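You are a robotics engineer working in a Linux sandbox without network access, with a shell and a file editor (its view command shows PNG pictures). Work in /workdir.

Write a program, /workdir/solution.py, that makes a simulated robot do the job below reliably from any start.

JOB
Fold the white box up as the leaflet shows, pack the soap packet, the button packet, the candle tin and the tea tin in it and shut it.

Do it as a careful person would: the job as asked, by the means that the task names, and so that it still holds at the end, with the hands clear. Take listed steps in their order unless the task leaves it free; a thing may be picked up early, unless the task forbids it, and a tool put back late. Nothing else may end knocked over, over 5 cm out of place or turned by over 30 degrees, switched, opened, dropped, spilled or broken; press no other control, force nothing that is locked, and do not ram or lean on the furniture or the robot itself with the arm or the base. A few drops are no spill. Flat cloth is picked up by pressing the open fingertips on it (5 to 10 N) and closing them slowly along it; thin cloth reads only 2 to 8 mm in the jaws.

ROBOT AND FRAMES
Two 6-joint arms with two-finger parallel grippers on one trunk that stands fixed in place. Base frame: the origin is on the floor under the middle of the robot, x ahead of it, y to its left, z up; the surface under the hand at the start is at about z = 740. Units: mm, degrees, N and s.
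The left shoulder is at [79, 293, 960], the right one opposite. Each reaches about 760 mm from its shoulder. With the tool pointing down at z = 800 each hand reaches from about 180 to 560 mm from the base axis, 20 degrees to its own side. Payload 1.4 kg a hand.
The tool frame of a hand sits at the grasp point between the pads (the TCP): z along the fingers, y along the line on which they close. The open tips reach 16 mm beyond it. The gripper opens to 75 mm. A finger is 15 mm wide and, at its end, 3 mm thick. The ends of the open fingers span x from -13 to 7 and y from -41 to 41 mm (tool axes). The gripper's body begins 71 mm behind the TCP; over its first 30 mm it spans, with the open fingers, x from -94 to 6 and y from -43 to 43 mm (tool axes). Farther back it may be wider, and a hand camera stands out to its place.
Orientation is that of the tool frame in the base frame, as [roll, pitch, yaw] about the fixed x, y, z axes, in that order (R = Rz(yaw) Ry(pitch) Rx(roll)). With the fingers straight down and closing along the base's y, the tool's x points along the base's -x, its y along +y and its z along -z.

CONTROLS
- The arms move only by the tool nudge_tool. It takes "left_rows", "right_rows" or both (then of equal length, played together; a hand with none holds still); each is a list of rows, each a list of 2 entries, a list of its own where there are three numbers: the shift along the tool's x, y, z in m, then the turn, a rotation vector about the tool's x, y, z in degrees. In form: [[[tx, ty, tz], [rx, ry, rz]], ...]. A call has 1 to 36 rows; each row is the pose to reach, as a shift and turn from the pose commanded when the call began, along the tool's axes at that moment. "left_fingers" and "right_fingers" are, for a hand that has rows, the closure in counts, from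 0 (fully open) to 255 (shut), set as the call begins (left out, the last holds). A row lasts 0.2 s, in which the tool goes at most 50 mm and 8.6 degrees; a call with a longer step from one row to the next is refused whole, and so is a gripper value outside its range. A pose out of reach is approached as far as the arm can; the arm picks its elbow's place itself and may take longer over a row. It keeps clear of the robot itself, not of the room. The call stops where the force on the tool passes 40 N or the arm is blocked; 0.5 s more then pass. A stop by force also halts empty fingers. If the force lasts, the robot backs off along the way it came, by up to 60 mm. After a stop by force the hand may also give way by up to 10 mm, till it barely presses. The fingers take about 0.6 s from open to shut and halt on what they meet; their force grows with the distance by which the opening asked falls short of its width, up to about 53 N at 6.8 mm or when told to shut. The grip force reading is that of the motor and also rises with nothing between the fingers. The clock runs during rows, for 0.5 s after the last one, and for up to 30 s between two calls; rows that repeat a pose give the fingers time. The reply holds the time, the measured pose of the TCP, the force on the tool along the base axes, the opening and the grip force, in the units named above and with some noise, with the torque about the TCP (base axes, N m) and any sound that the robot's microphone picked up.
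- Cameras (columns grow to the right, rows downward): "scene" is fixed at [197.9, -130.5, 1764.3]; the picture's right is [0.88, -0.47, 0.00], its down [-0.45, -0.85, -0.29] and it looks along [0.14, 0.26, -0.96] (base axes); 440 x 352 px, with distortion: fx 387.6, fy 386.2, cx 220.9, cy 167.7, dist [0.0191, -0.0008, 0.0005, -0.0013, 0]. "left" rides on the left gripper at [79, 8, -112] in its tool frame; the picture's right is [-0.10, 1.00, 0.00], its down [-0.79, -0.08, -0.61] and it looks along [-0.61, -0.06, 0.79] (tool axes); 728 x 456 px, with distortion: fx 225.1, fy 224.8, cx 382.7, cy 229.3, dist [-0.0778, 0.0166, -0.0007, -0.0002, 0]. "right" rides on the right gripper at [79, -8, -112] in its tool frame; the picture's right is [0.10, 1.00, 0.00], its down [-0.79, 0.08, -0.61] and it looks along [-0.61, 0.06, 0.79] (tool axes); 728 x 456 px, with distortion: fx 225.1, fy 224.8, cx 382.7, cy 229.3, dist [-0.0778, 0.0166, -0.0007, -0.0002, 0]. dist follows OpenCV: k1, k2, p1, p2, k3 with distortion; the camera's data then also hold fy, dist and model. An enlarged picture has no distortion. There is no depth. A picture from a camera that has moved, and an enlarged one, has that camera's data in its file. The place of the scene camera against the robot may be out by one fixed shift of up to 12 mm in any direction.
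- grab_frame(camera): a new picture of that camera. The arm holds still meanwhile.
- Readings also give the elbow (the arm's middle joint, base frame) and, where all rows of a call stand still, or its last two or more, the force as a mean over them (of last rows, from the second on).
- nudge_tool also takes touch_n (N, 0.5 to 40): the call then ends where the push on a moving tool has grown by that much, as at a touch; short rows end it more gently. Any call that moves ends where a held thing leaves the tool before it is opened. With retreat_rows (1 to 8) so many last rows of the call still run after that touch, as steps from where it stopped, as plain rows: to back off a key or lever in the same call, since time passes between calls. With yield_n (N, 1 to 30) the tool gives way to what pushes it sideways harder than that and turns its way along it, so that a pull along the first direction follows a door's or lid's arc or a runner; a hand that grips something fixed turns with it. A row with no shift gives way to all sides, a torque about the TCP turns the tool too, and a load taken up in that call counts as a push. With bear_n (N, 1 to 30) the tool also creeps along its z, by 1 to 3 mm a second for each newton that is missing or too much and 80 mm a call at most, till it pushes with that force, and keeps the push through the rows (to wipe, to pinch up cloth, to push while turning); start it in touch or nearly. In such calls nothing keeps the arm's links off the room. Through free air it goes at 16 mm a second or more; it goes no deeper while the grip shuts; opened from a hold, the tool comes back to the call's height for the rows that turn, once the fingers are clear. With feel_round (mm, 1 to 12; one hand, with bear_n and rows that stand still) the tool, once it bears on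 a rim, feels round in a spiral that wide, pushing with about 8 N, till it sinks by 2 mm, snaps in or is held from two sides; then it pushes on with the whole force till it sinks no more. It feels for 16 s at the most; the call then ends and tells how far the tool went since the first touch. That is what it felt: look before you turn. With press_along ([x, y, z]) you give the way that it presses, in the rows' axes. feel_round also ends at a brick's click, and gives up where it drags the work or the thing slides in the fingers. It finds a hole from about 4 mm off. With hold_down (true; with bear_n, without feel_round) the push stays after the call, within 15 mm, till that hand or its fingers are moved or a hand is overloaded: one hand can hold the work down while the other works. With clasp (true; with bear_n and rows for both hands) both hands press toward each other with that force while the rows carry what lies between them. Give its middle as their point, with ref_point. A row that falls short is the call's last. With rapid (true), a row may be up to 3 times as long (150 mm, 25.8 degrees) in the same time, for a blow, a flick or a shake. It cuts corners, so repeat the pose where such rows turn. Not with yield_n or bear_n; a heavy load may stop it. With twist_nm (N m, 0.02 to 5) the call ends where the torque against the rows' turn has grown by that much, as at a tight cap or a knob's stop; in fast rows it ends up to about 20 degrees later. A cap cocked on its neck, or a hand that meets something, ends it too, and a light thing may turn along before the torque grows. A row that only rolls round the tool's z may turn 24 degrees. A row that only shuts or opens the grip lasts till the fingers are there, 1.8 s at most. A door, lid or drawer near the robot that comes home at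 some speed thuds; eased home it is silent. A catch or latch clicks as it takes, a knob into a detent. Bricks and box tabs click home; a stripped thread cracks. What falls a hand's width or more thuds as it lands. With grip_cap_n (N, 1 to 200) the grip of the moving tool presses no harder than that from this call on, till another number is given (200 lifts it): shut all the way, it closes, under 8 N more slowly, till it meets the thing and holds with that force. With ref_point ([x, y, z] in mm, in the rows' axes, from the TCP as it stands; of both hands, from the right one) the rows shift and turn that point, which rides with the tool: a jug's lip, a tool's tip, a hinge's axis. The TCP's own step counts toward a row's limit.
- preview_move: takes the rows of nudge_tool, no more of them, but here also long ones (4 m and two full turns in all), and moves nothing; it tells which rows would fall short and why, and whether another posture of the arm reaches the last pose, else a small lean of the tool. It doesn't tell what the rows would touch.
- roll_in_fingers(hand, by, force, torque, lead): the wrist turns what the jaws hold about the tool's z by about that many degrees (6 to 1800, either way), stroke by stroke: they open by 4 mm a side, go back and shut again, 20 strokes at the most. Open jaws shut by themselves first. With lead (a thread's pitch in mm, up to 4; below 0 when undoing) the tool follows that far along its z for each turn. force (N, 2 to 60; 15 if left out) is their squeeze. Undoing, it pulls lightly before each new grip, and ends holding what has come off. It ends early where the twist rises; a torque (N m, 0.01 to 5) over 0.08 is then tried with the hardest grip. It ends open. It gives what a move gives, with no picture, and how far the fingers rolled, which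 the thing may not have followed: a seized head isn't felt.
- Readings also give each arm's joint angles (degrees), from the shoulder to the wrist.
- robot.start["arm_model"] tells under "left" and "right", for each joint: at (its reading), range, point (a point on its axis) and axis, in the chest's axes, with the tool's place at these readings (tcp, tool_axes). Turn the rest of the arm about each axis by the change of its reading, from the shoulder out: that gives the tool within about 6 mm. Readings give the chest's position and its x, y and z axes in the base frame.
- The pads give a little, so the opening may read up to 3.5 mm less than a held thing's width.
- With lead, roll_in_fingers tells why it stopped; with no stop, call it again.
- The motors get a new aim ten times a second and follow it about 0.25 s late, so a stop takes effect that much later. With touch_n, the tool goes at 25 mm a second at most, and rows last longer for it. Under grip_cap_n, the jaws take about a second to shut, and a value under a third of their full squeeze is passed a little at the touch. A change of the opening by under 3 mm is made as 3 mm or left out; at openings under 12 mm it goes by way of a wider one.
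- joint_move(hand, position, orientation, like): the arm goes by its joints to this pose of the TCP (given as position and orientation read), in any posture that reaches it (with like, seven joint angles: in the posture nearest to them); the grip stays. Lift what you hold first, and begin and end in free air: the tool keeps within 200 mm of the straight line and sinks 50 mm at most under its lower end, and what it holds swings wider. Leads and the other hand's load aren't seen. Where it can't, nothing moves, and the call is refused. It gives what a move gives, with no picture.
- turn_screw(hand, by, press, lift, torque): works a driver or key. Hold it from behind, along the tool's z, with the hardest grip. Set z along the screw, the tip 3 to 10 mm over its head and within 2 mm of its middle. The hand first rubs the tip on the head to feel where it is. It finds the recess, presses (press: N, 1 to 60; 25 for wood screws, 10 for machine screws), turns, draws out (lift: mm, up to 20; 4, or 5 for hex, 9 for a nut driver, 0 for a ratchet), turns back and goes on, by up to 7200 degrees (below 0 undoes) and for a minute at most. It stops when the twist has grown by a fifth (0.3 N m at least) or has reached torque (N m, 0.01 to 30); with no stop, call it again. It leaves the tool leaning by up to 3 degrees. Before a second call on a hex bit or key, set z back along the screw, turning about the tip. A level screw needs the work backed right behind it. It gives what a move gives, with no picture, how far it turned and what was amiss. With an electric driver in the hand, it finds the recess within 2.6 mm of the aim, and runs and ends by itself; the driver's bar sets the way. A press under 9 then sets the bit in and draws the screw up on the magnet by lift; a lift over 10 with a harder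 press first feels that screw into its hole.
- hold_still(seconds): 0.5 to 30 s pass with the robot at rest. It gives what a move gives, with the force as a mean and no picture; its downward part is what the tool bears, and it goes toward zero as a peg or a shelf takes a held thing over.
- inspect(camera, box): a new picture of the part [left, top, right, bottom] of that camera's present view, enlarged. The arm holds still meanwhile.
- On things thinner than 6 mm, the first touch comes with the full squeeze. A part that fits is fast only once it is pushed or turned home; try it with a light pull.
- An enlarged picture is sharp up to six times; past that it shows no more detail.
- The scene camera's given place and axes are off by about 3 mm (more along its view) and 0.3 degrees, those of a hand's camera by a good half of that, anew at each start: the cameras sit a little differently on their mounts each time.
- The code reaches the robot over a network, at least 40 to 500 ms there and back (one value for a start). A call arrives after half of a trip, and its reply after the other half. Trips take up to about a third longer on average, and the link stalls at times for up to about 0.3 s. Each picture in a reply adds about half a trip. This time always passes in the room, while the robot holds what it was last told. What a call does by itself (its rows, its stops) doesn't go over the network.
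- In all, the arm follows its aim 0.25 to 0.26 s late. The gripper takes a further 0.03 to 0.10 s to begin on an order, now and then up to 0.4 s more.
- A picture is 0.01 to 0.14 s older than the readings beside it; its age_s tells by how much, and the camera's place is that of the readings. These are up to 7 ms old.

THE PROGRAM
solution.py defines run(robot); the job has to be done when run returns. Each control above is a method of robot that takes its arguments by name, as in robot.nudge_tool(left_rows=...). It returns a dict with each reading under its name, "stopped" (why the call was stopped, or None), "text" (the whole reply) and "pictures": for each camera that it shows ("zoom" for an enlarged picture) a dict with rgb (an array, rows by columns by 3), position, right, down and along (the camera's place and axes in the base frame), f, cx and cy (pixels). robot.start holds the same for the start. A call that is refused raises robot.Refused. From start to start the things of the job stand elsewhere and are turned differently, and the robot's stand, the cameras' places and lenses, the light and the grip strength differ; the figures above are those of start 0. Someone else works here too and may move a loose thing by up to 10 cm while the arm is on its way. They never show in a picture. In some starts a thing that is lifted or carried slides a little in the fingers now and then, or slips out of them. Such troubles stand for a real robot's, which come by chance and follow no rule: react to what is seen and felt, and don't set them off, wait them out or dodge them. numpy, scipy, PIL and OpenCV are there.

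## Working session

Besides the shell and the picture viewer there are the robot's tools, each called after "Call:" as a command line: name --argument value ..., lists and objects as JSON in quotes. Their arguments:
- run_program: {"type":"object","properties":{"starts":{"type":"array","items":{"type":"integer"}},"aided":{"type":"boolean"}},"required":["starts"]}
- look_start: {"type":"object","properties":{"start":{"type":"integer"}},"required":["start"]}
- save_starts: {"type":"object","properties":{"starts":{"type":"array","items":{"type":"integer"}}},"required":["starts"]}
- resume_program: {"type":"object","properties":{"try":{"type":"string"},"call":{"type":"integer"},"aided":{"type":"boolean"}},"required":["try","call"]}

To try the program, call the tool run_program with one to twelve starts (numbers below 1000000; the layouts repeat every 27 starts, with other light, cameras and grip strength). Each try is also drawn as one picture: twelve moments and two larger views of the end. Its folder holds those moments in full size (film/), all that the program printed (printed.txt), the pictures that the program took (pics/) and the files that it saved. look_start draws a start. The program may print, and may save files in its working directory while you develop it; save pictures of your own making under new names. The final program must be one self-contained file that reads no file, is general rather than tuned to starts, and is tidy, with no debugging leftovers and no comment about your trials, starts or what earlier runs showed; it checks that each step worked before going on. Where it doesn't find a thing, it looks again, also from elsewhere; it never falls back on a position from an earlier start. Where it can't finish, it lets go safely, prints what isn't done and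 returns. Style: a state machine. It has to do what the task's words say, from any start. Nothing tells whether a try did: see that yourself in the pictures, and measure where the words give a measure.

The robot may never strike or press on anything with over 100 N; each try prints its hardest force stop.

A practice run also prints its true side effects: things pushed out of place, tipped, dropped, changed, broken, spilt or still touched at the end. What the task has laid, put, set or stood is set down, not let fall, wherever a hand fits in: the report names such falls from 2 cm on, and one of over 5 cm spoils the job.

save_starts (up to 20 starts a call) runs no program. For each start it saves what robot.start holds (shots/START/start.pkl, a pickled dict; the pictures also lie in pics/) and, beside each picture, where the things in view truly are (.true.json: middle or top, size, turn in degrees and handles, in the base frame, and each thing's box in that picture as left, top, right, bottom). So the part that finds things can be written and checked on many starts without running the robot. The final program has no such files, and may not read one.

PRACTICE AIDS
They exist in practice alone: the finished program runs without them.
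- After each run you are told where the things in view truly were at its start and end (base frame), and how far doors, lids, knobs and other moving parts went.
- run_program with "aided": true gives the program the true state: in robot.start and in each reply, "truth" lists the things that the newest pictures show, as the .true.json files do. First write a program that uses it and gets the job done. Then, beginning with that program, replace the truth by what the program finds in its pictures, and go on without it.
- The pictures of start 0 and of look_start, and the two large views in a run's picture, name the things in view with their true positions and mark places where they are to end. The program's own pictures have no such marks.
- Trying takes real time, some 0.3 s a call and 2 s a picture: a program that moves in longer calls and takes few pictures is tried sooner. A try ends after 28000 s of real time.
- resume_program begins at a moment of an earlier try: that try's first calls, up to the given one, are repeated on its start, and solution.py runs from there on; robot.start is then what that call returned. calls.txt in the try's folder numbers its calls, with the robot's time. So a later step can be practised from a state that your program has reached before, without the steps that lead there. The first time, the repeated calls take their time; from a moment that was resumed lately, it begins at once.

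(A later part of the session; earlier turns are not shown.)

```bash
cd /workdir && cat src/find.py src/fold.py
```

```text
# ---------------------------------------------------------------- finding things

CELL = 5.0
MAP_X, MAP_Y = np.arange(90.0, 800.0, CELL), np.arange(-620.0, 621.0, CELL)
MAP = np.stack(np.broadcast_arrays(MAP_X[:, None], MAP_Y, TABLE), -1)
MIDDLE = (np.abs(MAP[..., 0] - 420) < 150) & (np.abs(MAP[..., 1]) < 450)


def cell_of(p):
    return tuple(np.clip(np.round((np.asarray(p)[:2] - MAP[0, 0, :2]) / CELL).astype(int), 0, np.array(MAP.shape[:2]) - 1))


def paint(cells, points):
    """Mark the cells within the hull of some points."""
    corners = np.round((np.asarray(points)[:, :2] - MAP[0, 0, :2]) / CELL)[:, ::-1].astype(np.int32)
    return cv2.fillConvexPoly(cells, cv2.convexHull(corners), 1)


def footprint(box, cells=None):
    """The cells under the box."""
    cells = np.zeros(MAP.shape[:2], np.uint8) if cells is None else cells
    for name, frame in box.frames().items():
        paint(cells, apply(frame, np.c_[OUTLINES[name], np.zeros(len(OUTLINES[name]))]))
    return cells


def distance_to(cells):
    """For each cell, how far (mm) the nearest marked one is."""
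    return CELL * cv2.distanceTransform((cells == 0).astype(np.uint8), cv2.DIST_L2, 5)


def from_above(view, image):
    """An image laid out on the map; NaN where the view does not show the cell."""
    return view.sample(view.masked(cv2.GaussianBlur(image, (0, 0), 1.5)), view.project(MAP))


def table_tint(view):
    return np.nanmedian(from_above(view, view.tint)[MIDDLE], axis=0)


def find_blank(views):
    """The flat blank as each of the views shows it, even if its camera is not quite where it is thought to be."""
    cards = []
    for view in views:
        warm = from_above(view, view.warm)
        cards.append(np.nan_to_num(np.clip((warm - np.nanmedian(warm[MIDDLE])) / 0.1, 0, 1) - 0.5).astype(np.float32))
    headings, origin = np.arange(0, 360, 3), (70, 124)
    scores, cells = np.zeros((len(views), len(headings))), {}
    for k, heading in enumerate(headings):
        inside = footprint(Box(pose(MAP[origin], turn(heading * Z))))
        around = (distance_to(inside) < 28) & (inside == 0)
        shape = (inside / inside.sum() - around / around.sum()).astype(np.float32)[origin[0] - 68:origin[0] + 69,
                                                                                   origin[1] - 68:origin[1] + 69]
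        for i, card in enumerate(cards):
            match = cv2.filter2D(card, -1, shape, borderType=cv2.BORDER_CONSTANT)
            scores[i, k], cells[i, k] = match.max(), np.unravel_index(match.argmax(), match.shape)
    near = np.abs(wrap(headings - headings[scores.sum(0).argmax()])) < 10
    return [Box(pose(MAP[cells[i, k]], turn(headings[k] * Z))) for i, k in enumerate((scores * near).argmax(1))]


class Table:
    """The free part of the table: its front edge, the foot of what stands behind the box, and what else lies there."""

    def __init__(self, views, tints, blank, things):
        off, weight = np.zeros(MAP.shape[:2] + (2,)), np.full(MAP.shape[:2], 1e-9)
        for view in views:
            tint = from_above(view, view.tint) - tints[view.hand]
            steepness = (view.eye[2] - TABLE) / np.linalg.norm(MAP - view.eye, axis=-1)
            sure = np.isfinite(tint[..., 0]) * np.clip(steepness - 0.3, 0, 1) ** 3
            off += sure[..., None] * np.nan_to_num(tint)
            weight += sure
        off = cv2.GaussianBlur(off / weight[..., None], (0, 0), 0.8)
        loose = footprint(blank)
        for thing in things:
            paint(loose, thing.corners())
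        known = (weight > 1e-4) & (distance_to(loose) > 22)
        warm = np.ma.array(off[..., 0] - off[..., 1], mask=~known)[:, np.abs(MAP_Y) < 300]
        rows = np.ma.median(warm, axis=1).filled(0.1)
        self.front = max(MAP_X[(rows > 0.028) & (MAP_X < 330)], default=MAP_X[0])
        self.back = min(MAP_X[((warm > 0.07).filled(False).sum(1) > 12) & (MAP_X > self.front + 420)], default=MAP_X[-1])
        self.taken = known & (np.linalg.norm(off, axis=-1) > 0.12) | (weight < 1e-4) | (MAP[..., 0] < self.front)


class Thing:
    """One of the things to pack, and where it was last seen."""

    def __init__(self, name, hue, size, is_round):
        self.name, self.hue, self.size, self.is_round = name, hue, np.array(size, float), is_round
        self.place, self.yaw = None, 0.0

    def corners(self, state=None, level=TABLE):
        x, y, yaw = state if state is not None else (*self.place[:2], self.yaw)
        ring = [turn(a * Z)[:2, 0] for a in range(0, 360, 15)] if self.is_round else CUBE[::2, :2]
        shape = np.array([[*(p * self.size[:2] / 2), z] for p in ring for z in (0, self.size[2])])
        return apply(pose([x, y, level], turn(yaw * Z)), shape)

    def patches(self, view, tint):
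        """The pixels of each patch of the thing's colour that is in full view."""
        off = view.tint - tint
        strong = (np.hypot(off[..., 0], off[..., 1]) > 0.2) & (view.light > np.median(view.light) - 1.0) & (view.hidden == 0)
        own = strong & (np.abs(wrap(np.degrees(np.arctan2(off[..., 1], off[..., 0])) - self.hue)) < 15)
        own = cv2.morphologyEx(own.astype(np.uint8), cv2.MORPH_OPEN, np.ones((2, 2), np.uint8))
        count, labels, stats, _ = cv2.connectedComponentsWithStats(cv2.dilate(own, np.ones((9, 9), np.uint8)))
        border = cv2.dilate(np.pad(view.hidden[1:-1, 1:-1], 1, constant_values=1), np.ones((3, 3), np.uint8)) > 0
        for k in np.argsort(-stats[1:, cv2.CC_STAT_AREA])[:4] + 1:
            patch = (labels == k) & strong
            if patch.sum() > 50 and (patch & border).sum() < 4:
                yield np.argwhere(patch)[:, ::-1]

    def seek(self, view, tint, level=TABLE):
        """Fit the thing's outline to the view: (distance from the camera, place, yaw), or None if it is not there."""
        ways = np.array([turn(a * Z)[:2, 0] for a in range(0, 360, 12)]).T
        best = None
        for pixels in self.patches(view, tint):
            reach = np.sort(pixels @ ways, axis=0)[-2] + 1.2
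            guess = view.on_level(pixels.mean(0), level + 0.6 * self.size[2])
            distance = np.linalg.norm(guess - view.eye)
            if distance > 650 or (guess - view.eye) @ view.place[:3, 2] < 0:
                continue
            for yaw in (0,) if self.is_round else (0, 60, 120):
                fit = least_squares(lambda s: np.nan_to_num((view.project(self.corners(s, level)) @ ways).max(0) - reach, nan=50),
                                    [*guess[:2], yaw], max_nfev=25)
                misfit = max(fit.fun.std(), 0.7 * abs(fit.fun.mean())) / (0.6 + 250 / distance)
                if misfit < 1 and (best is None or misfit < best[0]):
                    best = misfit, distance, np.array([*fit.x[:2], level]), fit.x[2]
        return best and best[1:]


def things_to_pack():
    return [Thing('soap packet', 62, (62, 40, 19), False), Thing('button packet', 182, (56, 38, 18), False),
            Thing('candle tin', -9, (46, 46, 20), True), Thing('tea tin', 222, (44, 44, 20), True)]


# ---------------------------------------------------------------- handling the box

def tool(p, lean=(0, 0), yaw=0.0, tip=TIP):
    """Hand pose with a point of the tool at p; lean moves the wrist toward +x and +y by so many degrees."""
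    R = turn([-lean[1], lean[0], 0]) @ turn([0, 0, yaw]) @ DOWN
    return pose(np.asarray(p, float) - R @ np.asarray(tip, float), R)


def raised(T, height):
    return pose(height * Z) @ T


class Crease:
    """A crease in the box frame, with its panel's direction and the way that it goes at any angle."""

    def __init__(self, box, name):
        parent, point, axis, _ = PANELS[name]
        frame = inverse(box.place) @ box.frames()[parent]
        self.point, self.axis = apply(frame, [*point, CARD / 2]), frame[:3, :3] @ axis
        self.up = frame[:3, 2]
        self.out = np.cross(self.up, self.axis)
        self.depth = ((OUTLINES[name] - point) @ np.cross(Z, axis)[:2]).max()

    def along(self, angle):
        return turn(self.axis * angle) @ self.out

    def onward(self, angle):
        return turn(self.axis * angle) @ self.up

    def at(self, angle, radius, behind=2.0):
        """A point so far behind the panel's outer face."""
        return self.point + radius * self.along(angle) - (CARD / 2 + behind) * self.onward(angle)

    def polar(self, point, behind=2.0):
        """Angle and radius at which a point lies behind the panel."""
        x, y = (point - self.point) @ self.out, (point - self.point) @ self.up
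        radius = np.hypot(x, y)
        return (np.degrees(np.arctan2(y, x) + np.arcsin(min(1.0, (CARD / 2 + behind) / radius))) + 90) % 360 - 90, radius


class Finger:
    """A point of a hand to touch the box with, and the hand's axes in the box frame."""

    def __init__(self, hand, axes, tip=TIP):
        self.hand, self.axes, self.tip = hand, axes, np.asarray(tip, float)

    def at(self, point):
        return pose(np.asarray(point, float) - self.axes @ self.tip, self.axes)


class Hands:
    """Ways to handle the box. Points, poses and forces are in the box frame."""

    def __init__(self, rig, tracker):
        self.rig, self.tracker, self.arms = rig, tracker, rig.arms

    @property
    def box(self):
        return self.tracker.box

    def upright(self, hand, outward, forward=0.0, tip=TIP):
        """A hand that leans to the side of its own arm, and away from the robot, by so many degrees."""
        return Finger(hand, self.box.place[:3, :3].T @ tool(np.zeros(3), (forward, SIDE[hand] * outward))[:3, :3], tip)

    def facing(self, hand, crease, lean, gap, which=1):
        """A hand that closes across a crease and leans outward: the end of its outer (1) or inner (-1) finger."""
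        flip = np.sign((self.box.place[:3, :3] @ crease.out)[1])
        axes = turn(-crease.axis * lean) @ np.array([np.cross(flip * crease.out, -Z), flip * crease.out, -Z]).T
        return Finger(hand, axes, [1.5, which * flip * (gap / 2 + 1.5), 14.5])

    def where(self, finger):
        return apply(inverse(self.box.place) @ self.arms[finger.hand].place, finger.tip)

    def force(self, finger):
        return self.box.place[:3, :3].T @ self.arms[finger.hand].push(finger.tip)

    def go(self, paths, pushes=None, **options):
        place = self.box.place
        self.rig.move({hand: [place @ T for T in path] for hand, path in paths.items()},
                      pushes={hand: (np.array(forces, float) @ place[:3, :3].T, tip)
                              for hand, (forces, tip) in (pushes or {}).items()}, **options)

    def lead(self, finger, points, gap=None, **options):
        """Move a finger through free air."""
        self.go({finger.hand: [finger.at(p) for p in points]}, gaps=None if gap is None else {finger.hand: gap}, **options)

    def push(self, finger, points, forces, speed=40.0, dwell=1, **options):
        """Move a finger through points while it pushes, with one force or with one for each point."""
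        self.lead(finger, points, pushes={finger.hand: (forces, finger.tip)}, speed=speed, dwell=dwell, **options)

    def hover(self, finger, point, gap, high=55.0, low=10.0, **options):
        """Come down to just above a point; gives the place to aim at, which makes up for the arm's trailing."""
        self.lead(finger, [point + high * Z, point + low * Z], gap, dwell=1, **options)
        return point + np.clip(point - self.where(finger), -6, 6) * [1, 1, 0]

    def hold(self, finger, point, force):
        """Press the shut fingertips on a point, and leave them pressing."""
        point = np.array(point, float)
        aim = self.hover(finger, point, 0, high=max(68 - point[2], 45), grip_cap_n=200)
        self.push(finger, [aim - 2.5 * Z], -1.0 * Z, speed=30)
        self.push(finger, [point], -force * Z)

    def lift_off(self, hand, height=70.0):
        aim = self.arms[hand].aim
        self.rig.move({hand: [aim, raised(aim, height)]})

    def wall_grip(self, hand, side, u, yaw):
        """The pose in which a hand grips a standing side wall from above."""
        lean = np.cos(np.radians(self.box.angles[side + ' side']))
        return tool((u, SIDE[side] * (96.5 + 30 * lean), 27), (0, 0), yaw)

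    def grab(self, hand, grip):
        self.go({hand: [raised(grip, 58), raised(grip, 41)]}, gaps={hand: 40}, grip_cap_n=200)
        self.go({hand: [grip]}, speed=80, dwell=1)
        if not 1.0 < self.rig.grip(hand, 0, 30) < 6.0:
            raise Failure('the side wall is not between the fingers')

    def let_go(self, hand):
        self.rig.grip(hand, 36)
        self.lift_off(hand, 48)

    def pry(self, hand, name, goal, press, squeeze, slide=0.0):
        """Start a crease that lies flat: one finger stands behind it, the other squeezes the panel's edge and tilts it up."""
        crease, wide = Crease(self.box, name), 74.0
        level = self.facing(hand, crease, 0, wide, -1)
        inner = np.sign(level.tip[1])

        def standing(gap, tilt):
            return Finger(hand, turn(crease.axis * tilt) @ level.axes, [1.5, inner * (gap / 2 + 1), 16])

        def bear(poses, force, gap, **options):
            self.go({hand: poses}, pushes={hand: (force, standing(gap, 0).tip)}, **({'dwell': 1} | options))

        down, inward, flat = -press * Z, -6.0 * crease.out, -3.0
        foot = crease.point + slide * crease.axis + (crease.depth + 3.5 - wide) * crease.out + CARD / 2 * Z
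        aim = self.hover(standing(wide, flat), foot, wide, grip_cap_n=squeeze)
        bear([standing(wide, flat).at(aim - 3 * Z)], -1.0 * Z, 0, speed=30)
        ready = [standing(wide - 4, flat).at(foot)]
        bear(ready, down, 0.8 * wide, speed=30)
        bear(ready, down + inward, 0.8 * wide, speed=30)
        bear(ready, down + inward, 0.8 * wide, gaps={hand: wide - 22}, grip_cap_n=squeeze, dwell=3)
        gap, tilt = self.arms[hand].gap, flat
        foot[:2] = self.where(standing(gap, 0))[:2]
        if gap > wide - 12:
            angles = np.radians(np.linspace(0, goal, 5)[1:])
            across, height = gap + 1 - crease.depth * (1 - np.cos(angles)), crease.depth * np.sin(angles) - CARD
            tilts = np.degrees(np.arctan2(height, across))
            arc = [standing(span - 1, tilt).at(foot) for span, tilt in zip(np.hypot(across, height), tilts)]
            bear(arc, down + inward, 1.2 * gap, spin=14, dwell=2)
            bear(arc[-1:], down, 1.2 * gap, dwell=0)
            tilt = tilts[-1]
        bear([standing(wide, tilt).at(foot)], down, wide, gaps={hand: 75})
        self.go({hand: [standing(wide, tilt).at(foot), standing(wide, 0).at(foot + 55 * Z)]})

    def swing(self, finger, crease, goal, radius, force=2.0):
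        """Push a panel round its crease with the force that it is felt to need; gives the angle that it came to."""
        pad = np.degrees(np.arctan2(-finger.axes[2, 2], -finger.axes[:, 2] @ crease.out))

        def felt():
            """Where the fingertip is, and the panel's angle, whose edge may rest higher up on the pad."""
            angle, reach = crease.polar(self.where(finger))
            ahead = np.degrees(np.arcsin(np.clip(reach * np.sin(np.radians(pad - angle)) / crease.depth, -1, 1)))
            return angle, reach, max(angle, pad - ahead) if angle < pad else angle

        (angle, reach, panel), stalls = felt(), 0
        while angle < goal - 3 and stalls < 6:
            ends = np.linspace(angle, min(goal, angle + 14), 3)[1:]
            pull = np.clip(0.2 * (radius - reach), -2, 2) - 1.5 * (panel < 30)
            self.push(finger, [crease.at(a, radius) for a in ends],
                      [force * crease.onward(a) + pull * crease.along(a) for a in ends + panel - angle], speed=50)
            before, (angle, reach, panel) = angle, felt()
            force = np.clip(self.force(finger) @ crease.onward(panel), 0, 8)
            stalls += (angle < before + 1.5) * (2 if force > 7 else 1)
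        return angle

    def fold(self, hand, name, goal, radius, wait, slide=0.0):
        """Slide a finger under a panel whose crease was started, and fold it over. The box has to be held."""
        crease = Crease(self.box, name)
        crease.point += slide * crease.axis
        finger = self.facing(hand, crease, 40, 34)
        start = crease.point + (crease.depth + 10) * crease.out
        self.lead(finger, [start + 60 * Z, start + 10 * Z], 34, grip_cap_n=200)
        self.push(finger, [start], -1.0 * Z, speed=30)
        self.push(finger, [start + 1.5 * Z - 16 * crease.out], -2.0 * crease.out - 0.7 * Z, speed=20)
        angle = self.swing(finger, crease, goal, radius)
        if wait and angle > goal - 20:
            self.rig.wait(wait)
        free = max(0.6 * angle - 27, 5)
        away = crease.at(free, radius, 12) + (16 * crease.out if angle < 45 else 0)
        self.lead(finger, [crease.at(a, radius) for a in np.linspace(angle, free, 6)] + [away, away + 55 * Z], speed=80)

    def fold_ear(self, hand, name, goal, wait):
        """Push an ear round with one finger, then pinch it toward its side wall. The box has to be held."""
        crease, s, begin = Crease(self.box, name), SIDE[hand], min(self.box.angles[name], 80)
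        radius, middle, lever = (32, 24, 45) if 'front' in name else (39, 36, 41.5)
        up, wide = crease.axis * np.sign(crease.axis[2]), 56.0
        finger = Finger(hand, np.array([-X, np.cross(up, X), -up]).T, [1.5, -s * wide / 2, 16])
        section = np.array([[x, -s * y, 0] for x in (5.5, -20) for y in (0, 6)]) @ finger.axes.T
        foot = crease.point - 1.5 * up

        def behind(angle):
            normal, along = crease.onward(angle), crease.along(angle)
            corner = section[np.argmax(section @ (normal - 0.01 * along))]
            return foot + (radius - 0.5 * corner @ along) * along - (CARD / 2 + corner @ normal) * normal

        self.lead(finger, [behind(begin - 20) + 50 * up], wide, grip_cap_n=200)
        self.lead(finger, [behind(begin - 20)], speed=80, dwell=1)
        angles = np.linspace(begin, 135, 10)
        self.push(finger, [behind(a) for a in angles], [1.2 * crease.onward(a) for a in angles], speed=50)
        gap = CARD + lever * np.sin(np.radians(goal)) - 0.8
        pinch, between = Finger(hand, finger.axes), [foot - middle * crease.out + (gap - CARD) / 2 * crease.up]
        self.lead(pinch, between, gap, dwell=3)
        self.rig.wait(wait)
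        self.lead(pinch, between, wide, dwell=1)
        self.lead(finger, [behind(a) for a in (135, 115, 95, 72)] + [behind(72) + 50 * up], speed=80)

    def slip_under(self, finger, crease, gap, radius, lifter, grip, height):
        """Tilt the box by a side wall, slide a finger under a panel that lies flat, and set the box down again."""
        outside = crease.point + (crease.depth + 18) * crease.out
        self.lead(finger, [outside + 90 * Z], gap, grip_cap_n=200)
        self.grab(lifter, grip)
        self.go({lifter: [raised(grip, height)]}, dwell=1)
        self.lead(finger, [outside + 10 * Z])
        self.lead(finger, [outside - 6 * crease.out + 2 * Z, crease.point + radius * crease.out + 2.5 * Z], speed=40, dwell=1)
        self.go({lifter: [raised(grip, 3)]}, speed=50, dwell=1)
        self.let_go(lifter)

    def inner_wall(self, front, rim, inner, radius, behind=1.5):
        return Crease(self.box.folded({'front': front, 'rim': rim}), 'inner').at(inner, radius, behind)

    def raise_front(self):
        """Stand the front wall up and bend the inner wall over its top, so that both creases take a set."""
        crease = Crease(self.box, 'front')
        crease.depth = 99.5
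        finger = self.facing('right', crease, 48, 30)
        if self.box.angles['front'] < 12:
            self.slip_under(finger, crease, 30, 86, 'left', self.wall_grip('left', 'left', 20, -180), 21)
            self.hold(self.upright('left', 28), (25, 0, 2), 18)
        else:
            below = crease.at(max(self.box.angles['front'] - 20, 5), 88)
            self.lead(finger, [below + [-45, 0, 70]], 30)
            self.hold(self.upright('left', 28), (25, 0, 2), 18)
            self.lead(finger, [below + [-35, 0, 0], below], speed=80)
        if self.swing(finger, crease, 96, 90) < 80:
            raise Failure('the front wall did not come up')
        rim = Crease(self.box.folded({'front': 92}), 'rim')
        for steps in (((16, 45, 3.2, -1.6), (33, 45, 3.4, -3.2)), ((52, 44, 2.4, -4.8), (70, 42, 1.0, -5.5), (86, 40, 0.0, -6.0))):
            self.push(finger, [rim.at(a, r, 1.5) for a, r, _, _ in steps], [(u, 0, w) for _, _, u, w in steps])
        self.rig.wait(1.5)
        back = [self.inner_wall(90, 58, 8, 34), self.inner_wall(70, 48, 5, 34), self.inner_wall(42, 38, 3, 34, 8)]
        self.lead(finger, back + [back[-1] + [-14, 0, 35]], speed=80)
        self.lift_off('left')

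    def roll_inner_wall(self):
        """Ride the inner wall down with one finger, while the other comes down outside, and shut them on the double wall."""
        crease, gap, now = Crease(self.box, 'front'), 34.0, self.box.angles
        finger = self.facing('right', crease, 22, gap, -1)
        start = self.inner_wall(min(now['front'], 70) - 8, now['rim'] - 3, now['inner'] - 3, 22, 12)
        self.lead(finger, [start + [-25, 0, 45]], gap, grip_cap_n=200)
        self.hold(self.upright('left', 32), (30, 0, 2), 20)
        self.lead(finger, [start], speed=80)
        for front, rim, inner, u, w in ((70, 40, 6, 1.3, -0.8), (88, 48, 10, 2.0, -3.0), (90, 64, 12, 1.2, -6.5)):
            self.push(finger, [self.inner_wall(front, max(rim, now['rim']), max(inner, now['inner']), 22)], (u, 0, w))
        for lean, height, force in ((14, 46, 8), (6, 30, 7), (0, 18, 4), (0, 18, 9), (0, 18, 13)):
            finger = self.facing('right', crease, lean, gap, -1)
            self.push(finger, [(-39, 0, height)], -force * Z)
            if lean == 0 and self.where(finger)[2] < 24:
                break
        else:
            raise Failure('the inner wall did not roll down')
        both = Finger('right', finger.axes)
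        self.lead(both, [(-62, 0, 21)], 0, grip_cap_n=14, speed=25, dwell=6)
        if self.arms['right'].gap > 14:
            raise Failure('the inner wall did not close')
        self.push(both, [(-66, 0, 15)], -20 * Z, dwell=2)
        self.lead(both, [(-66, 0, 15)])
        self.lead(both, [(-66, 0, 15)], 60, grip_cap_n=200, dwell=3)
        self.lead(both, [(-66, 0, 85)], speed=100)
        self.lift_off('left')

    def press_rim(self, v, force):
        """Press on the top of the front wall, which drives the inner wall's tabs into their slots."""
        finger = self.upright('right', 12)
        self.hold(finger, (-63.5, v, 49.5), force)
        self.rig.wait(0.5)
        self.lift_off('right', 45)

    def raise_lid(self):
        """Stand the back wall up with the lid on it, so that its crease takes a set."""
        crease = Crease(self.box, 'back')
        crease.depth = 175.0
        finger = self.facing('left', crease, 50, 75)
        self.slip_under(finger, crease, 75, 160, 'right', self.wall_grip('right', 'right', 35, 0), 25)
        self.hold(self.upright('right', 32), (0, 0, 2), 18)
        angle = self.swing(finger, crease, 98, 160, force=1.0)
        self.rig.wait(5)
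        away = crease.point + 230 * crease.out + 90 * Z
        self.lead(finger, [crease.at(a, 160) for a in np.linspace(angle, min(angle, 28), 6)] + [away], speed=100)
        self.lift_off('right', 90)

    def bring_lid_over(self, pusher):
        """Hold the tray by its front wall, and push the lid till it hangs over the tray; gives its angle."""
        now, holder = self.box.angles, self.upright('right', 50)
        self.lead(pusher, [(300, 0, 190)], 0, grip_cap_n=200)
        self.hold(holder, (-65, 0, 50), 12)
        start = min(now['back'], 80) - 10
        hinge = Crease(self.box.folded({'back': start}), 'lid')
        self.lead(pusher, [hinge.at(now['lid'], 125, 45), hinge.at(now['lid'], 103, 14)])
        backs = np.linspace(start + 15, 90, 4)
        hinges = [Crease(self.box.folded({'back': back}), 'lid') for back in backs]
        self.push(pusher, [hinge.at(now['lid'], 103) for hinge in hinges],
                  [f * hinge.onward(now['lid']) for f, hinge in zip((0.3, 0.5, 0.8, 1.2), hinges)], speed=70)
        lids = np.linspace(min(now['lid'], 50), 58, 5)[1:]
        self.push(pusher, [hinges[-1].at(a, 103) for a in lids], [1.8 * hinges[-1].onward(a) for a in lids], speed=60)
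        self.lead(holder, [(-65, 0, 50), (-110, 0, 75), (-115, 0, 150)])
        return hinges[-1].polar(self.where(pusher), 6)[0]

    def shut(self):
        """Bring the lid over, tuck its flap behind the front wall with the pad of one finger, and press it down with the other."""
        v, back = -40 * Y, self.upright('left', 55)
        lid, flap = self.bring_lid_over(back), self.box.angles['flap']
        hinge, lower = Crease(self.box.folded({'back': 90}), 'lid'), self.upright('right', 6, tip=[1.5, -37.5, 15.5])

        def on_flap(lid, flap, behind=0.0):
            return Crease(self.box.folded({'back': 90, 'lid': lid}), 'flap').at(flap, 28, behind) + v

        self.lead(lower, [on_flap(lid, flap, 25) - 10 * X, on_flap(lid, flap, 12)], 75)
        self.lead(lower, [on_flap(lid + 4, flap + 6)], speed=30, dwell=1)
        stop = np.array([72.5, 0, 36]) + v
        self.lead(back, [hinge.at(lid, 103, 25), (110, 0, 100), stop + 16 * X])
        self.lead(back, [stop], speed=30, dwell=1)

        def tuck(finger, point, more):
            force = np.clip(self.force(lower), -5, 5) * [1, 0, 1] + more * X
            self.go({'right': [finger.at(point)], 'left': [back.at(stop)]}, speed=30, dwell=1,
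                    pushes={'right': (force, lower.tip), 'left': (-force[0] * X, TIP)})
            return force[0]

        for lid, flap, more in ((63, 76, 0.5), (66, 88, 0.5), (67, 98, 0.5), (67, 106, 0.5), (68, 106, 0), (73, 106, 0)):
            inward = tuck(lower, on_flap(lid, flap), more)
        for lean, down in ((0, 6), (-5, 9), (-7, 12)):
            lower = self.upright('right', lean, tip=lower.tip)
            self.go({'right': [lower.at(np.array([-56, 0, 59]) + v)], 'left': [back.at(stop)]}, speed=30, dwell=1,
                    pushes={'right': ((inward, 0, -down), lower.tip * [1, -1, 1]), 'left': (-inward * X, TIP)})
        self.go({'right': [lower.at(np.array([-60, 0, 59]) + v)], 'left': [back.at(stop)]}, dwell=1)
        self.go({'right': [lower.at(np.array([-66, 0, 130]) + v)], 'left': [back.at(stop + [60, 0, 40])]}, speed=80)

    def press_lid(self):
        """Press the lid down over its flap, and the back wall home."""
        top, back = self.upright('right', 15), self.upright('left', 55)
        self.lead(back, [(140, 0, 90)], 0)
        self.hold(top, (-44, 0, 52), 10)
        self.lead(back, [(88, 0, 38)])
        self.push(back, [(71, 0, 38)], -2.5 * X)
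        self.rig.wait(3)
        self.lead(back, [(74, 0, 38), (140, 0, 90)], speed=80)
        self.lift_off('right', 70)
```

```bash
cd /workdir && cat src/devrig.py tools/dev.py tools/dry.py tools/mk.py tools/head.sh tools/looks.py tools/mont.py tools/t_find.py && ls runs | tail -3 && ls runs/* | tail -20
```

```text
# ---------------------------------------------------------------- development helpers
import pickle, base64
np.set_printoptions(precision=1, suppress=True, linewidth=200)
SHORT = {'wall top': 'rim', 'inner wall': 'inner', 'front wall': 'front', 'back wall': 'back', 'lid flap': 'flap',
         'left lid wing': 'left wing', 'right lid wing': 'right wing'}
def true_angles(truth):
    return {SHORT.get(t['name'][10:], t['name'][10:]): t['now'] for t in truth if 'now' in t and t['name'].startswith('white box')}
def true_place(truth):
    b = [t for t in truth if t['name'] == 'white box']
    return b[0] if b else None
def abbr(n): return ''.join(w[0] for w in n.split()).upper() if ' ' in n else n
class Counting:
    def __init__(s, robot, n=0):
        s.robot, s.n, s.start, s.Refused, s.truth, s.last = robot, n, robot.start, robot.Refused, robot.start.get('truth'), None
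    def __getattr__(s, name):
        def call(**kw):
            s.n += 1
            r = getattr(s.robot, name)(**kw)
            if name != 'preview_move': s.truth = r.get('truth'); s.last = r
            return r
        return call

import io
class _P(pickle.Pickler):
    def persistent_id(self, o):
        return o.__name__ if isinstance(o, type) and globals().get(o.__name__) is o and o.__module__ in ('<run_path>', '__main__', 'builtins') and o.__name__[0].isupper() else None
class _U(pickle.Unpickler):
    def persistent_load(self, name): return globals()[name]
def dump(o, fn):
    with open(fn, 'wb') as f: _P(f, 2).dump(o)
def load(data): return _U(io.BytesIO(data)).load()
import sys,pickle,glob,json,os
_src=''.join(open(f'/workdir/src/{n}.py').read() for n in os.environ.get('MODS','geom model view arm track find fold devrig').split())
exec(compile(_src,'lib','exec'))
np.set_printoptions(precision=1,suppress=True,linewidth=170)
def read_pose(r,h): return pose(r[h+'_position'],Rotation.from_euler('xyz',r[h+'_orientation'],degrees=True).as_matrix())
def bright(rgb):
    im=rgb[...,::-1].astype(np.float32); return np.ascontiguousarray(np.clip(255*(im/np.percentile(im,99.5))**0.9,0,255).astype(np.uint8))
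def overlay(view,box,sc=1.0,hid=True):
    im=cv2.resize(bright(view.rgb),None,fx=sc,fy=sc,interpolation=cv2.INTER_CUBIC)
    if hid:
        cs,_=cv2.findContours(cv2.resize(view.hidden,None,fx=sc,fy=sc),cv2.RETR_LIST,cv2.CHAIN_APPROX_NONE); cv2.drawContours(im,cs,-1,(0,200,200),1)
    o=outline_points(box,view)
    for p,c in zip(view.project(o[2]),o[5]):
        if np.isfinite(p[0]): cv2.circle(im,tuple(np.round(((p+0.5)*sc-0.5)*16).astype(int).tolist()),16,(255,0,0) if c else (0,0,255),-1,cv2.LINE_AA,4)
    return im
def sheet(ims,cols,fn='/workdir/pics/m.png'):
    h=max(i.shape[0] for i in ims); w=max(i.shape[1] for i in ims)
    out=np.zeros((h*((len(ims)+cols-1)//cols),w*cols,3),np.uint8)
    for k,i in enumerate(ims): out[k//cols*h:k//cols*h+i.shape[0],k%cols*w:k%cols*w+i.shape[1]]=i
    cv2.imwrite(fn,out)
def true_box(truth):
    b=[t for t in truth if t['name']=='white box'][0]
    return Box(pose([*b['centre'][:2],740],turn([0,0,b['yaw']+90])))
# dry run of an experiment without physics: checks reach and rough body clearance.  dry.py exp mark
import sys
exec(open('/workdir/tools/dev.py').read()); exec(open('/workdir/exp/lab.py').read())
def clear(a,q):
    T,pts,_=a.chain(q); d=lambda p: np.hypot(max(p[0]-150,0),max(p[2]-840,0))
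    return min(d(apply(T,[79,0,-112]))-42,d(apply(T,[-94,0,-70]))-50,d(pts[4])-68,d(pts[3])-85,d(T[:3,3])-30)
class Fake:
    Refused=Exception; start={'truth':[]}
    def preview_move(s,**k): return {'text':''}
    def hold_still(s,**k): return {'truth':[]}
def fmove(self,paths,speed=150.,spin=35.,gaps=None,dwell=0,pushes=None,**o):
    paths={h:p if isinstance(p,list) else [p] for h,p in paths.items()}
    for h,g in (gaps or {}).items(): paths.setdefault(h,[self.arms[h].aim]); self.arms[h].gap=max(g,2) if 'grip_cap_n' not in o or g<5 else g+11
    try: plan=self.plan(paths,speed,spin,pushes or {})
    except Failure as e: print('WARN',e); plan={}
    for h,qs in plan.items():
        a=self.arms[h]; c=min(clear(a,q+st) for q,st in qs); room=min(min((q+st-a.low).min(),(a.high-q-st).min()) for q,st in qs)
        if c<8 or room<6 or min(a.solve(a.chain(q+st)[0],q)[1] for q,st in qs[-1:])<0: print(f'   WARN {h} clearance {c:.0f} room {room:.0f}',qs[-1][0].round(),a.chain(qs[-1][0])[0][:3,3].round())
        a.played(qs); a.q=qs[-1][0]
    self.reply={'left_finger_force':0,'right_finger_force':0,'text':''}
Rig.move=fmove
Lab.say=lambda s,l,h=None: print(l) if not l.startswith(' ') else None; Lab.mark=lambda s,n:None
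Lab.snap=lambda *a,**k:None; sync=lambda *a:None
look=lambda *a,**k:None
BLOB=base64.b64encode(open(sys.argv[2],'rb').read())
exec(open(sys.argv[1]).read()); run(Fake())
# mk.py exp_file [mark_file]: build solution.py for an experiment
import sys,base64,pickle,os
mods=os.environ.get('MODS','geom model view arm track fold').split()
s=''.join(open(f'/workdir/old/src1/{n}.py').read() for n in mods+['devrig'])+open('/workdir/exp/lab.py').read()+'\n'
if len(sys.argv)>2: s+='BLOB=%r\n'%base64.b64encode(open(sys.argv[2],'rb').read()).decode()
open('/workdir/solution.py','w').write(s+open(sys.argv[1]).read())
#!/bin/bash
# the part of the last run's printout that the reply does not show
f=$(ls -d /workdir/runs/* | tail -1)/printed.txt; n=$(wc -c < $f); [ $n -gt 3000 ] && head -c $((n-2950)) $f | cut -c1-${1:-170}; echo
exec(open('/workdir/tools/dev.py').read())
def looks(pat='runs/*/look_*.pkl'):
    for f in sorted(glob.glob('/workdir/'+pat), key=lambda f:(f.split('/')[-2], int(f.split('_')[-1][:-4]))):
        yield f[14:], load(open(f,'rb').read())
import sys,cv2,numpy as np,glob
# usage: mont.py cols scale files...
cols=int(sys.argv[1]); sc=float(sys.argv[2]); fs=sys.argv[3:]
ims=[]
for f in fs:
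    im=cv2.imread(f).astype(np.float32); im=np.clip(255*(im/np.percentile(im,99.5))**0.7,0,255).astype(np.uint8)
    im=cv2.resize(im,None,fx=sc,fy=sc,interpolation=cv2.INTER_AREA if sc<1 else cv2.INTER_CUBIC)
    cv2.putText(im,f.split('/')[-1][:-4],(3,14),0,0.5,(0,255,255),1); ims.append(im)
h=max(i.shape[0] for i in ims); w=max(i.shape[1] for i in ims)
out=np.zeros((h*((len(ims)+cols-1)//cols),w*cols,3),np.uint8)
for k,i in enumerate(ims): out[k//cols*h:k//cols*h+i.shape[0],k%cols*w:k%cols*w+i.shape[1]]=i
cv2.imwrite('/workdir/pics/m.png',out)
exec(open('/workdir/tools/dev.py').read())
import time,warnings; warnings.simplefilter('ignore')
class R: pass
ims=[]
for s in list(range(29))+[54,55]:
    r=R(); r.start=st=pickle.load(open(f'shots/{s}/start.pkl','rb')); rig=Rig(r); tr=Tracker(rig); t0=time.time()
    T={t['name']:t for c in ('scene','left','right') for t in json.load(open(f'shots/{s}/pics/000_{c}.true.json'))['things']}
    V=[tr.view(h,st['pictures'][h]) for h in HANDS]; app=find_blank(V); tr.box=app[0]; sh=tr.fit(V,(12,7,4,3,2),app)
    b=T['white box']; D=pose([*b['centre'][:2],740],turn([0,0,b['yaw']+90]))@inverse(tr.box.place)
    out=f"{s} {sh:.2f} {tr.box.place[:2,3]-b['centre'][:2]} {turn_of(D)[2]:.1f}"
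    tints={v.hand:table_tint(v) for v in V}; things=things_to_pack()
    for th in things:
        f=sorted([x for x in (th.seek(v,tints[v.hand]) for v in V) if x],key=lambda x:x[0])
        if f: th.place,th.yaw=f[0][1:]; out+=f" | {np.linalg.norm(apply(D,th.place)[:2]-T[th.name]['centre'][:2]):.0f}"+('' if th.is_round else f" {(th.yaw+turn_of(D)[2]-T[th.name]['yaw']+90)%180-90:.0f}")
        else: out+=' | --'
    tb=Table(V,tints,tr.box,[t for t in things if t.place is not None]); print(out,'E',tb.front,'L',tb.back,f'{time.time()-t0:.1f}s')
    im=cv2.cvtColor((~tb.taken*200-footprint(tr.box).astype(int)*90).clip(0).astype(np.uint8),cv2.COLOR_GRAY2BGR); im[cell_of([tb.front,0])[0]]=im[cell_of([tb.back,0])[0]]=(0,0,255); im=np.ascontiguousarray(im[::-1,::-1]); cv2.putText(im,str(s),(3,14),0,0.5,(0,255,255),1); ims.append(im)
sheet(ims[:30],6)
045_start20
046_start20
047_start20
runs/046_start20:
calls.txt
film
film.png
mark_over.pkl
mark_shut.pkl
mark_tucked.pkl
pics
printed.txt
solution.py

runs/047_start20:
calls.txt
film
film.png
mark_over.pkl
mark_shut.pkl
mark_tucked.pkl
printed.txt
solution.py
```

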